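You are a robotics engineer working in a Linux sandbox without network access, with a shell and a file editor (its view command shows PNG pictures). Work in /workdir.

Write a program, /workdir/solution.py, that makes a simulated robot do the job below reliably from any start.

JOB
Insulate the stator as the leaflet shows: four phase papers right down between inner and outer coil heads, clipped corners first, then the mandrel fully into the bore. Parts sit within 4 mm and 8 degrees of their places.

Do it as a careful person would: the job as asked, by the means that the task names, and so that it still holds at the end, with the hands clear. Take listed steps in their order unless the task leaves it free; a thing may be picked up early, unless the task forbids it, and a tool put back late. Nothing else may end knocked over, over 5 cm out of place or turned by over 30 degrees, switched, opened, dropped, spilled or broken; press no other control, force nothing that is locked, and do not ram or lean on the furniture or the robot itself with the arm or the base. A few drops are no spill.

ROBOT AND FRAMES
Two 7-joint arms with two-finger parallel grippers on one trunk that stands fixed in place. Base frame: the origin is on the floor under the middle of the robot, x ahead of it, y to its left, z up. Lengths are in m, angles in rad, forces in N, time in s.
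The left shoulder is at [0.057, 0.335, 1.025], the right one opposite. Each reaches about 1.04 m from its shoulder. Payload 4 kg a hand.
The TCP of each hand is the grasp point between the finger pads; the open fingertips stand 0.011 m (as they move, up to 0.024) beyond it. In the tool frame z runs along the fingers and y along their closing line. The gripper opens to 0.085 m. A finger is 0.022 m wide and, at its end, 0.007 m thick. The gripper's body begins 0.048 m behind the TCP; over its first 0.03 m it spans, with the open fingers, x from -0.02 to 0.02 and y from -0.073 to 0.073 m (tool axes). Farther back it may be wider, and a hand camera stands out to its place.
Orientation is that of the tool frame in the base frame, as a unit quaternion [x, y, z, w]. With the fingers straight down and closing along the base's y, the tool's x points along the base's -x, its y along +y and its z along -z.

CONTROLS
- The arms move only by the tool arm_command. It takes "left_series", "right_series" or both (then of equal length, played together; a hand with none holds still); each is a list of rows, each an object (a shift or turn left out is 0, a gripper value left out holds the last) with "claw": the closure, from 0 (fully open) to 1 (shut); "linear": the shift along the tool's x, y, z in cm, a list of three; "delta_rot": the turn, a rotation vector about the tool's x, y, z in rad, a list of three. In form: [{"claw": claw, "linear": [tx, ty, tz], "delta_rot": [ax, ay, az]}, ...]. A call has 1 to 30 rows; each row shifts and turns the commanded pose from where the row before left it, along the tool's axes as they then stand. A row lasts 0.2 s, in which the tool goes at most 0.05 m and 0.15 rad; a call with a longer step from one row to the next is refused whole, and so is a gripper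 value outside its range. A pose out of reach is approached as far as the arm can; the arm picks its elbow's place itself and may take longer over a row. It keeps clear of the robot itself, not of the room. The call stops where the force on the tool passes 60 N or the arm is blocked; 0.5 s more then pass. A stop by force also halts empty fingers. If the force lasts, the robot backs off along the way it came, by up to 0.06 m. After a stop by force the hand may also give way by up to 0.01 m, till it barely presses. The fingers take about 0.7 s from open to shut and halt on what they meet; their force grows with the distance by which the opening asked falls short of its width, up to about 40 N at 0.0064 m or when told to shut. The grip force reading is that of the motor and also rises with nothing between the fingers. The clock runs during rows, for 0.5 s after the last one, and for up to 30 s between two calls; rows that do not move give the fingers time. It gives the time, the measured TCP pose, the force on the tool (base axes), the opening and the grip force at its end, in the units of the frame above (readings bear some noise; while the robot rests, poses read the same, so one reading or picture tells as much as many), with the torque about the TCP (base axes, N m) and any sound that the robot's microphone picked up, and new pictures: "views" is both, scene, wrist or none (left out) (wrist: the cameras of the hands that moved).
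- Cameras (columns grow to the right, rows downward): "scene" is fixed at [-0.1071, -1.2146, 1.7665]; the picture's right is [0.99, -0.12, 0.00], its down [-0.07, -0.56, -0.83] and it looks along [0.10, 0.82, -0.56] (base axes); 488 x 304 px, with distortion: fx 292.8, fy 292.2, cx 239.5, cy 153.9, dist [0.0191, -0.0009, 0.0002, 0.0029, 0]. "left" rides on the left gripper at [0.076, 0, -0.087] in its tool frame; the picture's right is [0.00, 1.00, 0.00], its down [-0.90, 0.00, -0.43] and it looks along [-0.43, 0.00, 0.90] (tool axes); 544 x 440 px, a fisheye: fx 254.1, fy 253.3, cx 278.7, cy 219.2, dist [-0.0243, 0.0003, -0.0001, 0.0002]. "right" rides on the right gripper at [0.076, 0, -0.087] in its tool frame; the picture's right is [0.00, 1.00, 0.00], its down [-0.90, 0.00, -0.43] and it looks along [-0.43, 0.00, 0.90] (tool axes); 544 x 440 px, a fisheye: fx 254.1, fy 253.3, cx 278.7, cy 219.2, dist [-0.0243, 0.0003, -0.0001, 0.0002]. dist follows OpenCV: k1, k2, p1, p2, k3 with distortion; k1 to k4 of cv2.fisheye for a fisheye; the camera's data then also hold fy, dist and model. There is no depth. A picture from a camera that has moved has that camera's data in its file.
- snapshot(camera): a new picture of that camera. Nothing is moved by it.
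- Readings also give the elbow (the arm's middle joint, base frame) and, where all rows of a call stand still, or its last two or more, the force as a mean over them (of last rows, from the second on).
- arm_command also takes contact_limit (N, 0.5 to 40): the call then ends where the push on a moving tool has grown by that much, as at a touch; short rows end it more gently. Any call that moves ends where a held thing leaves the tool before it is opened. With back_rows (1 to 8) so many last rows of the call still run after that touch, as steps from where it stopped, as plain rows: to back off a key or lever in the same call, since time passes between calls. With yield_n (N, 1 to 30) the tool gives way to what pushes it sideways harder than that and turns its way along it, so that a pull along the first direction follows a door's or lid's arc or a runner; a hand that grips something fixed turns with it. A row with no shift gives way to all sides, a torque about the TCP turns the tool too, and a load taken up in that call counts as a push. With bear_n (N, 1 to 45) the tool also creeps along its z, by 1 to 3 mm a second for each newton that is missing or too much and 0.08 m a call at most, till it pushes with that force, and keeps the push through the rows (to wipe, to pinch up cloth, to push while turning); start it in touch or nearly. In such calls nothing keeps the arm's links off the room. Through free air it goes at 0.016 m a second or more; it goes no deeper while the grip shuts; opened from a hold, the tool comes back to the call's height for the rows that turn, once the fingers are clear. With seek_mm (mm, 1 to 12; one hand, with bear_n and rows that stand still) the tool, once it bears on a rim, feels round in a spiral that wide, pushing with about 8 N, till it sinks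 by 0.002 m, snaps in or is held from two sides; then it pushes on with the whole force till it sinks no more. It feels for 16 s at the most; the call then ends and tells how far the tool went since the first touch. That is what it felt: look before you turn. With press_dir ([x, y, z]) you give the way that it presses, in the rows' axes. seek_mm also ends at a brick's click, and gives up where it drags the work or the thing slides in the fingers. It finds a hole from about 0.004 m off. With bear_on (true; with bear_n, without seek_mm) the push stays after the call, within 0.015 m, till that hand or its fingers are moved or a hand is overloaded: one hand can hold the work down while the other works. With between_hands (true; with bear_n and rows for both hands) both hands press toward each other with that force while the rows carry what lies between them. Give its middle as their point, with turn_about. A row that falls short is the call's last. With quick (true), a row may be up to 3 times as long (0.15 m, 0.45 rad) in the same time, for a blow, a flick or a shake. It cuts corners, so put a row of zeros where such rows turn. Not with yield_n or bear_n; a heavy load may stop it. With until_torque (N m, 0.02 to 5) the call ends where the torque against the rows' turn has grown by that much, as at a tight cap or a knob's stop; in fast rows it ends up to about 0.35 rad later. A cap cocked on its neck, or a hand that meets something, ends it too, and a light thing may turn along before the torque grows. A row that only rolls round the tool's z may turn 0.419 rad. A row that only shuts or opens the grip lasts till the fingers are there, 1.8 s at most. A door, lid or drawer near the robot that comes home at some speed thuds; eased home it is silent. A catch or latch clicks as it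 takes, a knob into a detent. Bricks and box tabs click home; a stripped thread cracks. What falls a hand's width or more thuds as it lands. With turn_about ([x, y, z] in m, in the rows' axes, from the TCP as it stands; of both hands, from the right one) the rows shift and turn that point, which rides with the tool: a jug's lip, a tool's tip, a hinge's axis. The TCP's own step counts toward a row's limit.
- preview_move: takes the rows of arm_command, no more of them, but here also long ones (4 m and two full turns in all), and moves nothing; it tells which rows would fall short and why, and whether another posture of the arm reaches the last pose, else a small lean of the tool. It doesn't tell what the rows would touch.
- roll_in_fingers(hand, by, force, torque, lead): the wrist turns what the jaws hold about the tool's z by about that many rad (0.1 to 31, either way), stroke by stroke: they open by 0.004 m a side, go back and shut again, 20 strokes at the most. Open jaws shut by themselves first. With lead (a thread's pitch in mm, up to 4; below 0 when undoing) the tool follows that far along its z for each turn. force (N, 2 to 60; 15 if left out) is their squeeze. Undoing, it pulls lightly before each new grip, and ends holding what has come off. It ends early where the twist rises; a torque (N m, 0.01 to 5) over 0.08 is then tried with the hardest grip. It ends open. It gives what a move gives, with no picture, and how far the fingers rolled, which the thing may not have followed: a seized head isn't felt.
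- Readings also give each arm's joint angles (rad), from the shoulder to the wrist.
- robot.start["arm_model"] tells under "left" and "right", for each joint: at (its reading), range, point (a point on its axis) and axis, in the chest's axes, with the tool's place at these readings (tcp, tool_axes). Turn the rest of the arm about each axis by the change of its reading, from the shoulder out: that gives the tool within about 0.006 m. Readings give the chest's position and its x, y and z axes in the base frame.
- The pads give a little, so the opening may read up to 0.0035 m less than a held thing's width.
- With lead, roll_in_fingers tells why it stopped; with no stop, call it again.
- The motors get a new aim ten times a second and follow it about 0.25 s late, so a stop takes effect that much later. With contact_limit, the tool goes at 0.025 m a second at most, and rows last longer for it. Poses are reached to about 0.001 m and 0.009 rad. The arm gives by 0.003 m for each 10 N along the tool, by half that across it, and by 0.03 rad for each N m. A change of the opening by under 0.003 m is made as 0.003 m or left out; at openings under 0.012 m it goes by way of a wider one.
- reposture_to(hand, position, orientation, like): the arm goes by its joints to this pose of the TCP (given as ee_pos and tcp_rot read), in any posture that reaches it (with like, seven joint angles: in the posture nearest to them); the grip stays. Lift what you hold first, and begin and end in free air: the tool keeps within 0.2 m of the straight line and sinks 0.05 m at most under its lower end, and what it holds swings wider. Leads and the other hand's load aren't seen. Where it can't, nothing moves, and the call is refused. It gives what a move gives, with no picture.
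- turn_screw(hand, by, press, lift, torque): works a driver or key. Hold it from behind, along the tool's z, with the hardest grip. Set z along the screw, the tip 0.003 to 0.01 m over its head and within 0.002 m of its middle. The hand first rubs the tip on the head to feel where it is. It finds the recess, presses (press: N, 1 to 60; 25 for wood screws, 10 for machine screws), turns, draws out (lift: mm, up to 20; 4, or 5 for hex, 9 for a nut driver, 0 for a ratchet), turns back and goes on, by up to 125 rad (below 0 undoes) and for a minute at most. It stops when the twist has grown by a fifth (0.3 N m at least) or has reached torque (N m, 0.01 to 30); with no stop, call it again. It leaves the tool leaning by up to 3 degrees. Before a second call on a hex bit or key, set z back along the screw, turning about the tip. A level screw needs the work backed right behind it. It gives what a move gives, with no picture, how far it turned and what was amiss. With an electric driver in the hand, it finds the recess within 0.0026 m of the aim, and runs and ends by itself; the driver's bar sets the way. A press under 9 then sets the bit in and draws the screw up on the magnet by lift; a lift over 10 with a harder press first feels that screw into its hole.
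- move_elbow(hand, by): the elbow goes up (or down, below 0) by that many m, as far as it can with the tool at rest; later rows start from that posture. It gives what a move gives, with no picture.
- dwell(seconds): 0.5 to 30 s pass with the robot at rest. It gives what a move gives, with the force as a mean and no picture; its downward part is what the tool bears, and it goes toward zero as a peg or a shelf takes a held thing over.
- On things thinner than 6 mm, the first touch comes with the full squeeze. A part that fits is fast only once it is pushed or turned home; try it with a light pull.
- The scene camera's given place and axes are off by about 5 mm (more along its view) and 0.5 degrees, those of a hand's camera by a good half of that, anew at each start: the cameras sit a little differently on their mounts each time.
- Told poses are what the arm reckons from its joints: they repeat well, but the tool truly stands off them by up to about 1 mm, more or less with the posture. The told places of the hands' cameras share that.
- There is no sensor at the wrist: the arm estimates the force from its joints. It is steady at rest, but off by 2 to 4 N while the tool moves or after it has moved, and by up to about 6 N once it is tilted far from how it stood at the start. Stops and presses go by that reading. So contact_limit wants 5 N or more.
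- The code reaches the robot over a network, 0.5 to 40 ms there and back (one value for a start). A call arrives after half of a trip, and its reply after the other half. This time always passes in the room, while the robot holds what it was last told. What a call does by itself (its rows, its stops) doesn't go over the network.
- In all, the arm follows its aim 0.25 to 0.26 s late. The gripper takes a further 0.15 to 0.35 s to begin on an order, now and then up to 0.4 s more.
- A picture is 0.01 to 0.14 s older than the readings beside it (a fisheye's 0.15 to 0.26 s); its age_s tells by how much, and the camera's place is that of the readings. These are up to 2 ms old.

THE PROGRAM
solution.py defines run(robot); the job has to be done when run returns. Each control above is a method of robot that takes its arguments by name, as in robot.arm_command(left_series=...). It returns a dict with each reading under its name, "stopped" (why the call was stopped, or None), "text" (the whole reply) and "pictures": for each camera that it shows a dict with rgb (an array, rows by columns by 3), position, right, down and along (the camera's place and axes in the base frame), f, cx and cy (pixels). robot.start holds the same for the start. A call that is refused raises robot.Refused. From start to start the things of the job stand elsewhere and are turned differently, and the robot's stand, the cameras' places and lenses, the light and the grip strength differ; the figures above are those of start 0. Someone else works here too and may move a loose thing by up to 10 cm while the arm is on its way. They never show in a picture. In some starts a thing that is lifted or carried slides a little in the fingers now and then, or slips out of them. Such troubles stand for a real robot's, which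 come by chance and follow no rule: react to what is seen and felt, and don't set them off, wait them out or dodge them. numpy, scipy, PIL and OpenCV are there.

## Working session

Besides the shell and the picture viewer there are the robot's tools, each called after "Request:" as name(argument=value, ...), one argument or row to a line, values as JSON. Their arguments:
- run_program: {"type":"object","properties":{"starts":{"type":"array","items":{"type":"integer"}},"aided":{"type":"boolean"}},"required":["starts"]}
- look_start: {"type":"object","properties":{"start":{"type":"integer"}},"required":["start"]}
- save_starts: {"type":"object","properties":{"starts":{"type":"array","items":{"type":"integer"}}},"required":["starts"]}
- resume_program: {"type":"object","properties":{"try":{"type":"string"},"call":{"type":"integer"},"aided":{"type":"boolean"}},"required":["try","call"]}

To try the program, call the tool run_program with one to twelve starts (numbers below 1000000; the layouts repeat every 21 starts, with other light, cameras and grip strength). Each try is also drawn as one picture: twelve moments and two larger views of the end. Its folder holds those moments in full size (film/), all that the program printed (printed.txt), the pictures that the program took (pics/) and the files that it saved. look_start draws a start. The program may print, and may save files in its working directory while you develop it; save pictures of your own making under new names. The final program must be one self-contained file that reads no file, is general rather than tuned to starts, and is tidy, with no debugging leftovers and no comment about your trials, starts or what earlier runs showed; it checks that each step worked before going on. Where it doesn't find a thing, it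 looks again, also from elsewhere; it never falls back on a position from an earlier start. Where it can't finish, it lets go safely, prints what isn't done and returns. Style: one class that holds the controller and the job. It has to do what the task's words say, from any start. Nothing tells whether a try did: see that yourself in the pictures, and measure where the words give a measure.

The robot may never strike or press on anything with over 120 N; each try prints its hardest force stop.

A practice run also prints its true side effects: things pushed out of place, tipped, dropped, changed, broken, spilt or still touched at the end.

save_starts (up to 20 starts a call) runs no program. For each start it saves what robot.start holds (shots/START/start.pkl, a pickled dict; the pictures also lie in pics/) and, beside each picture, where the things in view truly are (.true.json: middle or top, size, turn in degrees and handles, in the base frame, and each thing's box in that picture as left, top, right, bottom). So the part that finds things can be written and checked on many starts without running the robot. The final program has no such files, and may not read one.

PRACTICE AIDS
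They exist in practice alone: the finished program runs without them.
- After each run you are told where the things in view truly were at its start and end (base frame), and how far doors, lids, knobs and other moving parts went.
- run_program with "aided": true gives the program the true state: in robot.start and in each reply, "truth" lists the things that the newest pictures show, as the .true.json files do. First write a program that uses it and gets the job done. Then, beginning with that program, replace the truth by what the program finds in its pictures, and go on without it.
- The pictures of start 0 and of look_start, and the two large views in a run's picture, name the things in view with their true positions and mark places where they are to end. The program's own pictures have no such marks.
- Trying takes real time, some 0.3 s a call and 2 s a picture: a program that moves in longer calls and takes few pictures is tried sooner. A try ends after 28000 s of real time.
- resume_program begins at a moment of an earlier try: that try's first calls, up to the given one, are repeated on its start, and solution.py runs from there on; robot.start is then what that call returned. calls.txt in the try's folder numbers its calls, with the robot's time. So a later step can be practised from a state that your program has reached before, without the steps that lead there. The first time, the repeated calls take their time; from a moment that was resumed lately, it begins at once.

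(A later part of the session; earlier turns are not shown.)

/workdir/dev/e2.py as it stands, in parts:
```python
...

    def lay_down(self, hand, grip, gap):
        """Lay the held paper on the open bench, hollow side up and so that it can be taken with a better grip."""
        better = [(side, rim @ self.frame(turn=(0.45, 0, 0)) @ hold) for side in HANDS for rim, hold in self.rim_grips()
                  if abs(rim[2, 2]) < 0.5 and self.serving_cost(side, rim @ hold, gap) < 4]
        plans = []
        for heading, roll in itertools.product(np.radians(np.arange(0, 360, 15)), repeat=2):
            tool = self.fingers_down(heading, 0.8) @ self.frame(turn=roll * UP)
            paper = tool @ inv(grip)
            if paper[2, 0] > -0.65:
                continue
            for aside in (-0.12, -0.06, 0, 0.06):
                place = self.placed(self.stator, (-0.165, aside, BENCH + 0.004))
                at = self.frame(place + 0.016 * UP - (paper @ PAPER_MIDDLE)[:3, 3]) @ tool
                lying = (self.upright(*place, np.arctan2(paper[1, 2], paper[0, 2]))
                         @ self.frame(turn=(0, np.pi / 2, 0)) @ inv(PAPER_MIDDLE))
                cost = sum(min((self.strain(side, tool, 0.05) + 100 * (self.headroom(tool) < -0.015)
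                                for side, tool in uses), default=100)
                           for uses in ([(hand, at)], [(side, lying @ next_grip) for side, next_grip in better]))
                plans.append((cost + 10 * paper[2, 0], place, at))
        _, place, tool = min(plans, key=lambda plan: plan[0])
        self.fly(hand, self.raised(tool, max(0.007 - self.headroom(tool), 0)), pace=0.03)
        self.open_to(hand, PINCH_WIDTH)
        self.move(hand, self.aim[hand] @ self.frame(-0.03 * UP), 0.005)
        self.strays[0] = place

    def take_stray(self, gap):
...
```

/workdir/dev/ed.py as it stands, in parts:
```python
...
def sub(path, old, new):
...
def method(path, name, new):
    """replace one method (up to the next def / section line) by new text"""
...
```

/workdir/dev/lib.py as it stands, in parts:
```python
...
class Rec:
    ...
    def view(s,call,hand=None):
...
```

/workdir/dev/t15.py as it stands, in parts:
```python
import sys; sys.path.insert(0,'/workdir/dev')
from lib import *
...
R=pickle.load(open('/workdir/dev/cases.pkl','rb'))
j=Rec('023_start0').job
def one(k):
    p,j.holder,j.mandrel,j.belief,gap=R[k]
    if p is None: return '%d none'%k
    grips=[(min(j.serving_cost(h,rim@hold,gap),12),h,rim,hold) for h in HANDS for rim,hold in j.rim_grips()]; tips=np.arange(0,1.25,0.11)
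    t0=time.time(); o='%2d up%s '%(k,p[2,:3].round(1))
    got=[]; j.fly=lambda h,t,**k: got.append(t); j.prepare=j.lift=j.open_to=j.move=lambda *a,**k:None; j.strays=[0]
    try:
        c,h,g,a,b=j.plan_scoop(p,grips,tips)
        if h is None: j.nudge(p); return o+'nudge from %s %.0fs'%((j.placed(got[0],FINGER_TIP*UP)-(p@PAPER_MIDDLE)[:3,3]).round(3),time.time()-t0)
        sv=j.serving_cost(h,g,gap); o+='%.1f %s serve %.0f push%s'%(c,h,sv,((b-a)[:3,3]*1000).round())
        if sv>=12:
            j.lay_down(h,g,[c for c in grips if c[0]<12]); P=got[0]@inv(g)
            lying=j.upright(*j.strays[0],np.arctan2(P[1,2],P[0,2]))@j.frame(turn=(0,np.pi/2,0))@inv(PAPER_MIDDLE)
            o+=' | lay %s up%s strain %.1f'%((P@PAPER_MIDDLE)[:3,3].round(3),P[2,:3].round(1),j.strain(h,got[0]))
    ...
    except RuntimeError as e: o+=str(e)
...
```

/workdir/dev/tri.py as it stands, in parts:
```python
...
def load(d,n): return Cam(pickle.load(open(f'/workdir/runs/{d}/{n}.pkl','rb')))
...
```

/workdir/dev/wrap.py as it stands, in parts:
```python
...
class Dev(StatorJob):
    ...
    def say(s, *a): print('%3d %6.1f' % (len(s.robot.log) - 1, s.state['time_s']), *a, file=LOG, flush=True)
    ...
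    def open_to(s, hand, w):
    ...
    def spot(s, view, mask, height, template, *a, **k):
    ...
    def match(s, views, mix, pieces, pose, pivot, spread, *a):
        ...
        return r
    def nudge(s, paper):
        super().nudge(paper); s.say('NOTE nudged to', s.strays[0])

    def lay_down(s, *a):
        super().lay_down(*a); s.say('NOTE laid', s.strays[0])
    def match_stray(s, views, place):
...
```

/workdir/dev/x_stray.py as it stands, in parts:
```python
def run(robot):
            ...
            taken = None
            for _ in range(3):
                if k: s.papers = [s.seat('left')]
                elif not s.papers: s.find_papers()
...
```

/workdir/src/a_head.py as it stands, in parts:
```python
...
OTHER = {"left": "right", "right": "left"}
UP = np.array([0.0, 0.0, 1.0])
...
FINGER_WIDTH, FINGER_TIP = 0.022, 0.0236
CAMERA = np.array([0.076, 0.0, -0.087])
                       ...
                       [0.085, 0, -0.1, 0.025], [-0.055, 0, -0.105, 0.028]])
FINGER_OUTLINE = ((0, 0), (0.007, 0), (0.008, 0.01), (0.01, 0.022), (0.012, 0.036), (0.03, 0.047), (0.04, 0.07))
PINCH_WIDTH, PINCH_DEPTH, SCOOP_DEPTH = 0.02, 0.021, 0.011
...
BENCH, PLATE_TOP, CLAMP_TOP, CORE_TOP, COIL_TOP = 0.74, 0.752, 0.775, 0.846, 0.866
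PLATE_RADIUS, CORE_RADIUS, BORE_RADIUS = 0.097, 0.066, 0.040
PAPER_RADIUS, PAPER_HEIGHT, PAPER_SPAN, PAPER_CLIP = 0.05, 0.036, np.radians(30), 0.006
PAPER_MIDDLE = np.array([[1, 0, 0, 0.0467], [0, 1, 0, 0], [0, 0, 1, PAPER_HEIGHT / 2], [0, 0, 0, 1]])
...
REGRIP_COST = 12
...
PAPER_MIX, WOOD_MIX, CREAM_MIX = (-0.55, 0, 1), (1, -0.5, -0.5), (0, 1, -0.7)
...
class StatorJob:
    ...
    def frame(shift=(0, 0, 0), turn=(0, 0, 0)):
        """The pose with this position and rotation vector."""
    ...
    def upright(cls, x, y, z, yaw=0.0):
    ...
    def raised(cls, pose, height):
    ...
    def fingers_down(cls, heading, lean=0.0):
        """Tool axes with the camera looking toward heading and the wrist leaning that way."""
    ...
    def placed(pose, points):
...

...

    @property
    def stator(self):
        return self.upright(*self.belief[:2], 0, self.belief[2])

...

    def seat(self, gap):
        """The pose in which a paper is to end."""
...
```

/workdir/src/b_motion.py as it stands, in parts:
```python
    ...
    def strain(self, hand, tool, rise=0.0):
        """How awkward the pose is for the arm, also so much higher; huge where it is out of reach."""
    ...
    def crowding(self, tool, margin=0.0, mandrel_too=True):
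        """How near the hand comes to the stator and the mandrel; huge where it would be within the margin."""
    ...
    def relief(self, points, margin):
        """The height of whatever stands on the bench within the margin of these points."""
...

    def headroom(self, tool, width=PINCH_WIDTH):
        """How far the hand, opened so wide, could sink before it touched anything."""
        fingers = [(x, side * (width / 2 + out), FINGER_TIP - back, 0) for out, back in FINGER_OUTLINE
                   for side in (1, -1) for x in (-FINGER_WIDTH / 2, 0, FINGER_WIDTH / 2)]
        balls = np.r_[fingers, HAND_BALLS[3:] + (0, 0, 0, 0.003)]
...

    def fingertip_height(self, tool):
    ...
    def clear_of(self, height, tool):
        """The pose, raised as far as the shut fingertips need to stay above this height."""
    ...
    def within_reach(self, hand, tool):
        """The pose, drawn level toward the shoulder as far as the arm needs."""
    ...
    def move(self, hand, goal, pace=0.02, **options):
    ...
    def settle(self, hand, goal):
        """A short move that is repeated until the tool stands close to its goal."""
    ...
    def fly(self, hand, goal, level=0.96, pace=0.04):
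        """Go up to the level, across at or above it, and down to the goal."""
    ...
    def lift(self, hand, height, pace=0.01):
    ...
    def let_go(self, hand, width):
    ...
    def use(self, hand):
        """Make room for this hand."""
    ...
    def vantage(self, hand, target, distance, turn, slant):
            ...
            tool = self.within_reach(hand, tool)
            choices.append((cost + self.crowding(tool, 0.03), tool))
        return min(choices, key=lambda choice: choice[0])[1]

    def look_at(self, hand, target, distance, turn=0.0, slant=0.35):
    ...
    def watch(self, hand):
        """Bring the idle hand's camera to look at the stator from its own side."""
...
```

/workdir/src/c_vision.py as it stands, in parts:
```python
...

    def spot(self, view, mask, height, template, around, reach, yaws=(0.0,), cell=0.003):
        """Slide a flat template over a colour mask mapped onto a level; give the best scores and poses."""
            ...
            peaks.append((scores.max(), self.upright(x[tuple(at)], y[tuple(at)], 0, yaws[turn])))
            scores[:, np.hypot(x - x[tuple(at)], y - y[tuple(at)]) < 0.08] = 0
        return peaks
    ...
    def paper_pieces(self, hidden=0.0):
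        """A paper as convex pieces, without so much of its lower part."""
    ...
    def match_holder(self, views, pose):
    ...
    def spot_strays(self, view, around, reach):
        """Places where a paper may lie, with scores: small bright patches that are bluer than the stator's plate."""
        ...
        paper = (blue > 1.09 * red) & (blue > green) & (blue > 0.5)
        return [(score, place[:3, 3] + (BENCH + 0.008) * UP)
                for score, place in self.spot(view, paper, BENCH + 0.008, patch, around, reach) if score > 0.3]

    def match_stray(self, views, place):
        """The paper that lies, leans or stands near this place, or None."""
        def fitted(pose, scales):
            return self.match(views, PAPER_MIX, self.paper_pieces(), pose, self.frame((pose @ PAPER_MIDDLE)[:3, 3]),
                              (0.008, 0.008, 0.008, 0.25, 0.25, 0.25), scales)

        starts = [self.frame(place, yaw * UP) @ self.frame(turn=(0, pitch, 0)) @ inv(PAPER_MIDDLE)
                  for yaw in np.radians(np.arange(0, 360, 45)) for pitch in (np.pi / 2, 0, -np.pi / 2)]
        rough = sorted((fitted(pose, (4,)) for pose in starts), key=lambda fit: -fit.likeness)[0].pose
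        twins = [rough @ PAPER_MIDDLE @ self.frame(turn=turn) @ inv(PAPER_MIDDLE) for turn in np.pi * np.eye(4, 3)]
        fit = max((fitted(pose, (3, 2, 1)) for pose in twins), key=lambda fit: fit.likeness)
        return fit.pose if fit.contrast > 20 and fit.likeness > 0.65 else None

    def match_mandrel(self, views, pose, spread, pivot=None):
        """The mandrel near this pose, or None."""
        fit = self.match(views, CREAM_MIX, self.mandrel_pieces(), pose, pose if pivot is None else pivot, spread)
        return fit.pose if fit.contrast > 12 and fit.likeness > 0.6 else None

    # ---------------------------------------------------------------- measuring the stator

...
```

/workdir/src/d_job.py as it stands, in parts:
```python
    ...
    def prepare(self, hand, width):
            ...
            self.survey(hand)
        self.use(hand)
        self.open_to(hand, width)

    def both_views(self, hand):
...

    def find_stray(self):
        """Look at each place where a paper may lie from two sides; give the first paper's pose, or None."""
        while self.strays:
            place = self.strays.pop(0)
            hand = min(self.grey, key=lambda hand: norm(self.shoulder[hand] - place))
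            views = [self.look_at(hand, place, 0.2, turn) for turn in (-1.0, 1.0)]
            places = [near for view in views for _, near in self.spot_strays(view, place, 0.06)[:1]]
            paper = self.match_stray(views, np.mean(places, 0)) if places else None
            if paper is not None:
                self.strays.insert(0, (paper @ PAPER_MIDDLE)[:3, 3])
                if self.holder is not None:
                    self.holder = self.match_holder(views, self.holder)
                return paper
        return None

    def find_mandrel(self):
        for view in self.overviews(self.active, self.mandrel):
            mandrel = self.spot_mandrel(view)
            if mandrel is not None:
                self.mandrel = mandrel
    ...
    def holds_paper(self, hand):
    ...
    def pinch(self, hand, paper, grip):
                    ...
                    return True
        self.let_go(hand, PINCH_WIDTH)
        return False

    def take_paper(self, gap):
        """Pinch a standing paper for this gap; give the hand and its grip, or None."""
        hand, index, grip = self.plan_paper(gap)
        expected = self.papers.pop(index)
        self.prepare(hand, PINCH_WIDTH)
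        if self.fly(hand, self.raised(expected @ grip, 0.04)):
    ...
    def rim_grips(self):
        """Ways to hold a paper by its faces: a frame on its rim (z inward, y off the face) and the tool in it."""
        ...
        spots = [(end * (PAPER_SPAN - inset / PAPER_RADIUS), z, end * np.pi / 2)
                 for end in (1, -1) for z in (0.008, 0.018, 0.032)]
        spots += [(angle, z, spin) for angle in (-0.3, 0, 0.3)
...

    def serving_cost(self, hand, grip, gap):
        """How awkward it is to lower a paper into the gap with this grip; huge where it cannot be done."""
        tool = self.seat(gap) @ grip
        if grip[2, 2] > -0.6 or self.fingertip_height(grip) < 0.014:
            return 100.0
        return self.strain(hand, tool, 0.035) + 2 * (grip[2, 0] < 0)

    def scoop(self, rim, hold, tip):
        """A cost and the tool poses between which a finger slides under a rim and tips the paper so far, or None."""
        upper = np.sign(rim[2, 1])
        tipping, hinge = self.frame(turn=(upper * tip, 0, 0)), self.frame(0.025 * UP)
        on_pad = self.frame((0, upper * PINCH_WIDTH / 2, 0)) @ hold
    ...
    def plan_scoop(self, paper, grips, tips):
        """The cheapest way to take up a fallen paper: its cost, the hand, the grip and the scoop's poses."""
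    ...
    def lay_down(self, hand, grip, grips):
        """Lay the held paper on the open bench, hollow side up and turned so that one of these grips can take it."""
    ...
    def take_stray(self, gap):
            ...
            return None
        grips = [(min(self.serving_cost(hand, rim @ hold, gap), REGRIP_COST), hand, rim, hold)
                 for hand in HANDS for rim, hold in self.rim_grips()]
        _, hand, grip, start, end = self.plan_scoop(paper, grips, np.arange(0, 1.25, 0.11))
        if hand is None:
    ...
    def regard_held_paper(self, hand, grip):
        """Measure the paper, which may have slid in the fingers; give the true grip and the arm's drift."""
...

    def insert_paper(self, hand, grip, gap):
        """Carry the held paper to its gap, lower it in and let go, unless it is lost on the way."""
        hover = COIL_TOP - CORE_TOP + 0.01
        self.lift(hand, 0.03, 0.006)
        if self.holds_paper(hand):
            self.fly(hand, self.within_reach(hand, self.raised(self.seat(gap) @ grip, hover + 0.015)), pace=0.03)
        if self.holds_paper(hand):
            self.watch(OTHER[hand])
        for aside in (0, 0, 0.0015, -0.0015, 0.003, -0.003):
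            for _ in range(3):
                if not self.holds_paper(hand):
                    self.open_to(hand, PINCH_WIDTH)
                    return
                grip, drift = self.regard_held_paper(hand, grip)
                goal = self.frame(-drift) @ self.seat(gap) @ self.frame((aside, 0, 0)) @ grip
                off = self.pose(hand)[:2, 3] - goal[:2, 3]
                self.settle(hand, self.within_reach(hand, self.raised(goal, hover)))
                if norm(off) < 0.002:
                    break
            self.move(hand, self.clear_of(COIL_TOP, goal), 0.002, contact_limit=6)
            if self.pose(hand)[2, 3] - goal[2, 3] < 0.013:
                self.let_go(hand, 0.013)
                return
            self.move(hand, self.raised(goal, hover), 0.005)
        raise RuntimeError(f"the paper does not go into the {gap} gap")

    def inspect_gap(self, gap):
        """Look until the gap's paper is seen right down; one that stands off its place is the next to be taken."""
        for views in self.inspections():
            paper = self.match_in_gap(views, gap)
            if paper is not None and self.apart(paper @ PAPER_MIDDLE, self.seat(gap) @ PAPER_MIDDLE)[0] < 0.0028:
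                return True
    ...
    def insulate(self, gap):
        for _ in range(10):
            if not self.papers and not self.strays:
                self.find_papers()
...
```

View /workdir/pics/a.png

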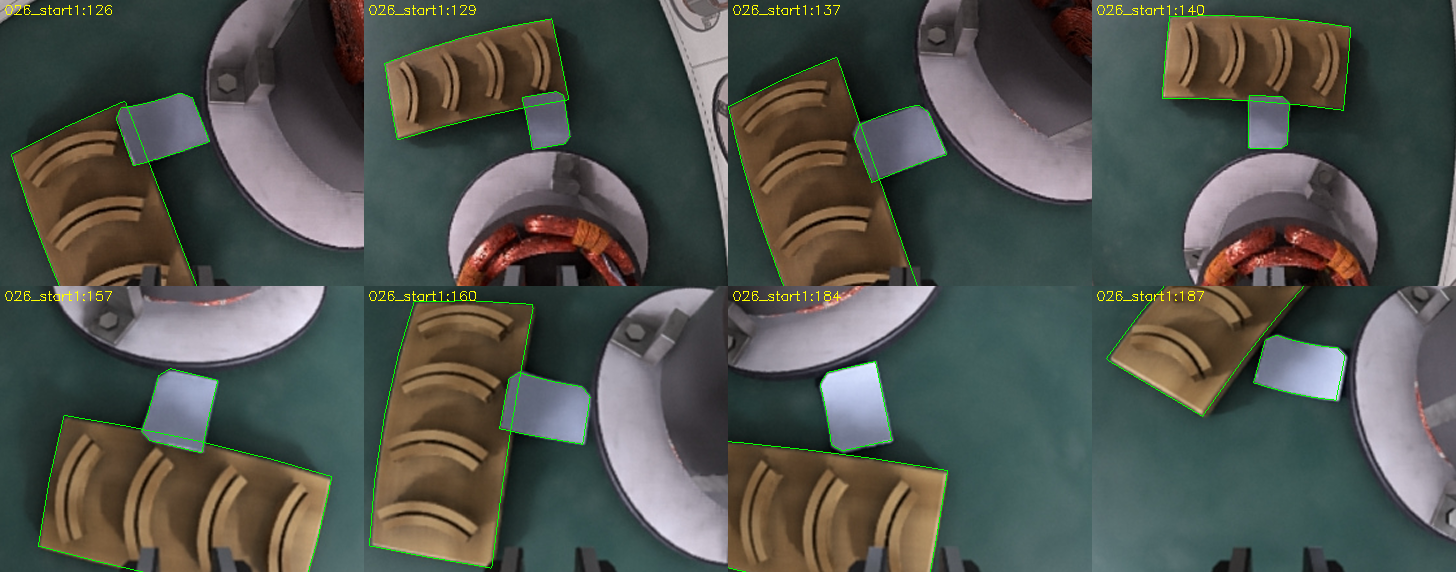

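```bash
cd /workdir && cat > dev/e6.py <<'EOF'
import sys; sys.path.insert(0,'/workdir/dev')
from ed import *
sub(A,'FINGER_OUTLINE = ((0, 0), (0.007, 0), (0.008, 0.01), (0.01, 0.022), (0.012, 0.036), (0.03, 0.047), (0.04, 0.07))',
'''FINGER_BALLS = ((0, 0, 0), (0.007, 0, 0), (0.008, 0.01, 0), (0.01, 0.022, 0), (0.01, 0.036, 0.003),
                (0.027, 0.051, 0.007), (0.042, 0.072, 0.008), (0.055, 0.095, 0.009))''')
sub(B,'''        fingers = [(x, side * (width / 2 + out), FINGER_TIP - back, 0) for out, back in FINGER_OUTLINE
''','''        fingers = [(x, side * (width / 2 + out), FINGER_TIP - back, radius) for out, back, radius in FINGER_BALLS
''')
sub(B,'''    def headroom(self''','''    def hidden(self, target, eye):
        """Whether something stands between a camera and its target."""
        points = target + np.outer(np.arange(0.05, 0.2, 0.015), (eye - target) / norm(eye - target))
        return np.any(self.relief(points, 0.012) > points[:, 2])

    def headroom(self''')
sub(B,'''            choices.append((cost + self.crowding(tool, 0.03), tool))''','''            cost += self.crowding(tool, 0.03) + 10 * self.hidden(target, self.placed(tool, CAMERA))
            choices.append((cost, tool))''')
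sub(C,'''        return [(score, place[:3, 3] + (BENCH + 0.008) * UP)
                for score, place in self.spot(view, paper, BENCH + 0.008, patch, around, reach) if score > 0.3]
''','''        peaks = [(score, pose[:3, 3] + (BENCH + 0.008) * UP)
                 for score, pose in self.spot(view, paper, BENCH + 0.008, patch, around, reach, count=6)]
        return [(score, place) for score, place in peaks if score > 0.3
                and abs(self.placed(inv(self.stator), place)[0]) < BENCH_EDGE and not self.hidden(place, view.eye[:3, 3])]
''')
sub(C,'yaws=(0.0,), cell=0.003):','yaws=(0.0,), cell=0.003, count=3):')
sub(C,'''        for _ in range(3):
            turn, *at''','''        for _ in range(count):
            turn, *at''')
sub(C,'y - y[tuple(at)]) < 0.08] = 0','y - y[tuple(at)]) < 0.24 / count] = 0')
sub(A,'PLATE_RADIUS, CORE_RADIUS, BORE_RADIUS = 0.097, 0.066, 0.040','BENCH_EDGE, PLATE_RADIUS, CORE_RADIUS, BORE_RADIUS = 0.23, 0.097, 0.066, 0.040')
method(C,'match_stray','''    def match_stray(self, views, place):
        """The paper that lies, leans or stands near this place, or None."""
        def fitted(pose, scales):
            fit = self.match(views, PAPER_MIX, self.paper_pieces(), pose, self.frame((pose @ PAPER_MIDDLE)[:3, 3]),
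                             (0.008, 0.008, 0.008, 0.25, 0.25, 0.25), scales)
            points = self.placed(fit.pose, self.paper_pieces()).reshape(-1, 3)
            fit.sunk = np.max(self.relief(points, -0.003) - points[:, 2])
            return fit

        def merit(fit):
            return fit.likeness - 20 * max(fit.sunk - 0.001, 0)

        starts = [self.frame(place, yaw * UP) @ self.frame(turn=(0, pitch, 0)) @ inv(PAPER_MIDDLE)
                  for yaw in np.radians(np.arange(0, 360, 45)) for pitch in (np.pi / 2, 0, -np.pi / 2)]
        rough = max((fitted(pose, (4,)) for pose in starts), key=lambda fit: fit.likeness).pose
        twins = [rough @ PAPER_MIDDLE @ self.frame(turn=turn) @ inv(PAPER_MIDDLE) for turn in np.pi * np.eye(4, 3)]
        fit = max((fitted(pose, (3, 2, 1)) for pose in twins), key=merit)
        return self.raised(fit.pose, np.clip(fit.sunk, 0, 0.003)) if fit.contrast > 20 and fit.likeness > 0.65 else None
''')
method(D,'find_stray','''    def find_stray(self):
        """Look from two sides at each place where a paper may lie; give the first paper's pose, or None."""
        while self.strays:
            hand = min(self.grey, key=lambda hand: norm(self.shoulder[hand] - self.strays[0]))
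            views = [self.look_at(hand, self.strays[0], 0.19, turn, 0.5) for turn in (-1.0, 1.0)]
            sightings = [sighting for view in views for sighting in self.spot_strays(view, self.strays[0], 0.05)[:1]]
            if sightings:
                if self.holder is not None:
                    self.holder = self.match_holder(views, self.holder)
                score, self.strays[0] = max(sightings, key=lambda sighting: sighting[0])
                paper = self.match_stray(views, self.strays[0])
                if paper is not None:
                    return paper
                if score > 0.8:
                    self.nudge(self.lying(self.strays[0], 0))
                    return None
            self.strays.pop(0)
        return None
''')
sub(B,'''    @property
    def stator(self):''' ,'',) if False else None
sub(A,'''    @property
    def stator(self):''','''    def lying(self, place, yaw):
        """A paper that lies hollow side up at this place, its upper edge toward yaw."""
        middle = self.upright(*place[:2], self.relief(place[None], 0)[0] + 0.004, yaw)
        return middle @ self.frame(turn=(0, np.pi / 2, 0)) @ inv(PAPER_MIDDLE)

    @property
    def stator(self):''')
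sub(D,'for z in (0.008, 0.018, 0.032)]','for z in (0.008, 0.02, 0.034)]')
method(D,'serving_cost','''    def serving_cost(self, hand, grip, gap):
        """How awkward it is to lower a paper into the gap with this grip; huge where it cannot be done."""
        if grip[2, 2] > -0.6 or self.fingertip_height(grip) < 0.014:
            return 100.0
        return self.strain(hand, self.seat(gap) @ grip, 0.035) + 2 * (grip[2, 0] < 0)

    def scoop_grips(self, gap):
        """Each hand with each grip on the rim, and what it costs to serve the gap with it or to grip again."""
        return [(min(self.serving_cost(hand, rim @ hold, gap), REGRIP_COST), hand, rim, hold)
                for hand in HANDS for rim, hold in self.rim_grips()]
''')
method(D,'lay_down','''    def lay_down(self, hand, grip, gap):
        """Lay the held paper on the open bench, hollow side up and turned so that it can be taken with a better grip."""
        grips = [choice for choice in self.scoop_grips(gap) if choice[0] < REGRIP_COST and abs(choice[2][2, 2]) < 0.5]
        places = [place for place in self.placed(self.stator, [(-0.17, y, BENCH) for y in (-0.14, -0.07, 0, 0.07)])
                  if self.relief(place[None], 0.035) == BENCH and all(norm(place - other) > 0.07 for other in self.strays)]
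        turns = np.radians(np.arange(0, 360, 20))
        plans = []
        for heading, lean, roll, place in itertools.product(turns, (0.5, 0.8), turns, places):
            tool = self.fingers_down(heading, lean) @ self.frame(turn=roll * UP)
            paper = tool @ inv(grip)
            if paper[2, 0] < -0.45:
                lowest = self.placed(paper, self.paper_pieces())[..., 2].min()
                tool = self.upright(*(place - (paper @ PAPER_MIDDLE)[:3, 3])[:2], BENCH + 0.005 - lowest) @ tool
                lack = max(0.003 - self.headroom(tool), 0)
                again = self.plan_scoop(self.lying(place, np.arctan2(paper[1, 2], paper[0, 2])), grips, [0.45])[0]
                plans.append((again + self.strain(hand, tool, 0.05) + 10 * paper[2, 0] + (lack / 0.005) ** 2,
                              place, self.raised(tool, lack)))
        if not plans:
            raise RuntimeError("there is no room to lay a paper down")
        _, place, tool = min(plans, key=lambda plan: plan[0])
        arrived = self.fly(hand, tool, pace=0.03)
        self.open_to(hand, PINCH_WIDTH)
        self.move(hand, self.aim[hand] @ self.frame(-0.03 * UP), 0.005)
        self.strays = [place] + self.strays if arrived else []
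''')
sub(D,'''        grips = [(min(self.serving_cost(hand, rim @ hold, gap), REGRIP_COST), hand, rim, hold)
                 for hand in HANDS for rim, hold in self.rim_grips()]
        _, hand, grip, start, end = self.plan_scoop(paper, grips, np''','''        _, hand, grip, start, end = self.plan_scoop(paper, self.scoop_grips(gap), np''')
sub(D,'''            self.let_go(hand, PINCH_WIDTH)
        elif self.serving_cost(hand, grip, gap) < REGRIP_COST:
            self.strays.pop(0)
            return hand, grip
        else:
            self.lay_down(hand, grip, [choice for choice in grips if choice[0] < REGRIP_COST])
        return None
''','''            self.let_go(hand, PINCH_WIDTH)
            return None
        self.strays.pop(0)
        if self.serving_cost(hand, grip, gap) < REGRIP_COST:
            return hand, grip
        self.lay_down(hand, grip, gap)
        return None
''')
method(D,'insert_paper','''    def insert_paper(self, hand, grip, gap):
        """Carry the held paper to its gap, lower it in and let go; lay it down if it does not go in as it is held."""
        hover = COIL_TOP - CORE_TOP + 0.01
        self.lift(hand, 0.03, 0.006)
        if self.holds_paper(hand):
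            self.fly(hand, self.within_reach(hand, self.raised(self.seat(gap) @ grip, hover + 0.015)), pace=0.03)
        if self.holds_paper(hand):
            self.watch(OTHER[hand])
        for aside in (0, 0, 0.0015, -0.0015, 0.003, -0.003):
            for _ in range(3):
                if not self.holds_paper(hand):
                    self.open_to(hand, PINCH_WIDTH)
                    self.strays = []
                    return
                grip, drift = self.regard_held_paper(hand, grip)
                goal = self.frame(-drift) @ self.seat(gap) @ self.frame((aside, 0, 0)) @ grip
                off = self.pose(hand)[:2, 3] - goal[:2, 3]
                if grip[2, 2] > -0.45 or self.fingertip_height(grip) < 0.007:
                    return self.lay_down(hand, grip, gap)
                self.settle(hand, self.within_reach(hand, self.raised(goal, hover)))
                if norm(off) < 0.002:
                    break
            deepest = self.clear_of(COIL_TOP, goal)
            self.move(hand, deepest, 0.002, contact_limit=6)
            if self.pose(hand)[2, 3] < max(goal[2, 3] + 0.013, deepest[2, 3] + 0.002):
                self.let_go(hand, 0.013)
                self.strays = []
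                return
            self.move(hand, self.raised(goal, hover), 0.005)
        self.lay_down(hand, grip, gap)
''')
sub(D,'''        for _ in range(10):
            if not self.papers and''','''        for _ in range(15):
            if not self.papers and''')
sub(D,'''        arrived = self.fly(hand, tool, pace=0.03)
''','''        self.use(hand)
        arrived = self.fly(hand, tool, pace=0.03)
''')
sub(W,"s.say('NOTE laid', s.strays[0])","s.say('NOTE laid', s.strays[:1])")
sub(W,'''    def nudge(s, paper):''','''    def regard_held_paper(s, hand, grip):
        g, d = super().regard_held_paper(hand, grip); e = (inv(g) @ PAPER_MIDDLE - inv(grip) @ PAPER_MIDDLE)[:3, 3]
        if norm(e) > 0.003: s.say('NOTE grip off', (1000 * e).round(), 'lean %.0f tip %.1f' % (np.degrees(np.arccos(-g[2, 2])), 1000 * s.fingertip_height(g)))
        return g, d
    def nudge(s, paper):''')
EOF
python3 dev/e6.py; python3 - <<'EOF'
s=open('/workdir/dev/t15.py').read()
s=s.replace("j.lay_down(h,g,[c for c in grips if c[0]<12])","j.strays=[]; j.use=j.move; j.lay_down(h,g,gap)").replace("j.fly=lambda h,t,**k: got.append(t)","j.fly=lambda h,t,**k: got.append(t) or True").replace("j.upright(*j.strays[0],np.arctan2(P[1,2],P[0,2]))@j.frame(turn=(0,np.pi/2,0))@inv(PAPER_MIDDLE)","j.lying(j.strays[0],np.arctan2(P[1,2],P[0,2]))")
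s=s.replace("j=Rec('023_start0').job","R+=pickle.load(open('/workdir/runs/026_start1/record.pkl','rb'))['cases'][:5]\nj=Rec('023_start0').job")
open('/workdir/dev/t15.py','w').write(s)
EOF
OMP_NUM_THREADS=1 python3 dev/t15.py | cut -c1-130
```

```text
 0 up[ 1.  -0.2  0. ] 15.7 left serve 100 push[ 9.  1. 18.] | lay [ 0.501 -0.019  0.754] up[-0.9 -0.4 -0.1] strain 0.0 -> 3.0 left
 1 up[-0.9  0.   0.5] 12.4 left serve 100 push[1. 7. 2.] | lay [ 0.501 -0.019  0.754] up[-0.9 -0.4  0.1] strain 0.0 -> 3.0 left se
 2 up[ 0. -0.  1.] 0.3 left serve 0 push[ 4. -2.  0.] 1s
 3 up[-0.9  0.2 -0.4] 12.9 right serve 100 push[ 7. -3.  5.] | lay [ 0.501 -0.089  0.757] up[-0.9 -0.3 -0.4] strain 0.0 -> 3.0 lef
 4 up[-1.   0.1  0. ] 22.2 left serve 100 push[ 16. -13.   7.] | lay [0.548 0.081 0.754] up[-0.9 -0.4  0.1] strain 0.0 -> 3.0 left
 5 up[-1.  0.  0.] 15.7 left serve 222 push[ -8. -13.   5.] | lay [0.601 0.099 0.757] up[-0.9 -0.3  0.4] strain 0.0 -> 3.0 left se
 6 up[0. 0. 1.] 0.6 left serve 0 push[5. 0. 0.] 1s
 7 up[-1. -0.  0.] 2.8 left serve 0 push[ 4. 14.  5.] 1s
 8 up[1.  0.2 0. ] 2.8 left serve 1 push[ 9.  4. 13.] 1s
 9 up[-1.  0.  0.] 15.9 right serve 100 push[-13.  -9.  12.] | lay [ 0.445 -0.332  0.757] up[-0.9  0.3 -0.4] strain 0.0 -> 4.9 lef
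10 up[-1.  -0.1  0.1] 14.5 right serve 100 push[-9. -9. 11.] | lay [ 0.445 -0.332  0.757] up[-0.9  0.3 -0.4] strain 0.0 -> 4.9 lef
11 up[ 1.  -0.1 -0. ] 13.8 right serve 0 push[-17.  13.  17.] 1s
12 up[-0.6 -0.   0.8] 3.4 right serve 0 push[-10.  -0.   3.] 1s
13 up[-1.  0.  0.] 5.3 left serve 0 push[12. 13.  5.] 1s
14 up[-1.   0.1  0. ] 14.8 right serve 100 push[13. -8.  5.] | lay [0.551 0.078 0.754] up[-0.9 -0.4  0.1] strain 0.0 -> 4.3 left s
15 up[ 1.  -0.1 -0. ] 15.6 left serve 100 push[ 1. 11. 15.] | lay [0.55  0.148 0.763] up[-0.7 -0.4 -0.6] strain 0.0 -> 3.0 left se
16 up[-0.7 -0.2 -0.7] 12.3 right serve 100 push[ 3. -9.  3.] | lay [0.551 0.078 0.759] up[-0.8 -0.4 -0.4] strain 0.0 -> 3.0 left s
17 up[-0. -0.  1.] 0.3 left serve 0 push[-5. -2.  0.] 1s
18 none
19 up[-0.9  0.2  0.3] 13.0 right serve 152 push[ 7. -0.  5.] | lay [ 0.499 -0.07   0.757] up[-0.9 -0.3  0.4] strain 0.0 -> 3.0 lef
20 up[-1.   0.3  0. ] 11.6 right serve 0 push[ 7. 25. 13.] 1s
21 up[-0.9  0.  -0.5] 14.5 left serve 100 push[ 12. -11.   8.] | lay [ 0.5   -0.19   0.757] up[-0.9  0.3 -0.4] strain 0.2 -> 3.0 l
22 up[1. 0. 0.] 6.0 right serve 0 push[14.  5. 12.] 1s
23 up[-0.9 -0.3 -0.3] 13.6 left serve 100 push[-7. -8.  9.] | lay [ 0.499 -0.12   0.789] up[-0.6 -0.1 -0.8] strain 0.0 -> 8.8 righ
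24 up[-0.9 -0.3 -0. ] nudge from [ 0.042 -0.     0.017] 3s
25 up[1.  0.2 0. ] 8.0 right serve 0 push[16. -5. 13.] 0s
26 up[-1.  -0.2 -0. ] nudge from [ 0.042 -0.     0.017] 2s
27 up[-1.   0.  -0.1] nudge from [ 0.042 -0.     0.018] 2s
28 up[-1.   0.1 -0. ] nudge from [ 0.042 -0.     0.018] 2s
```

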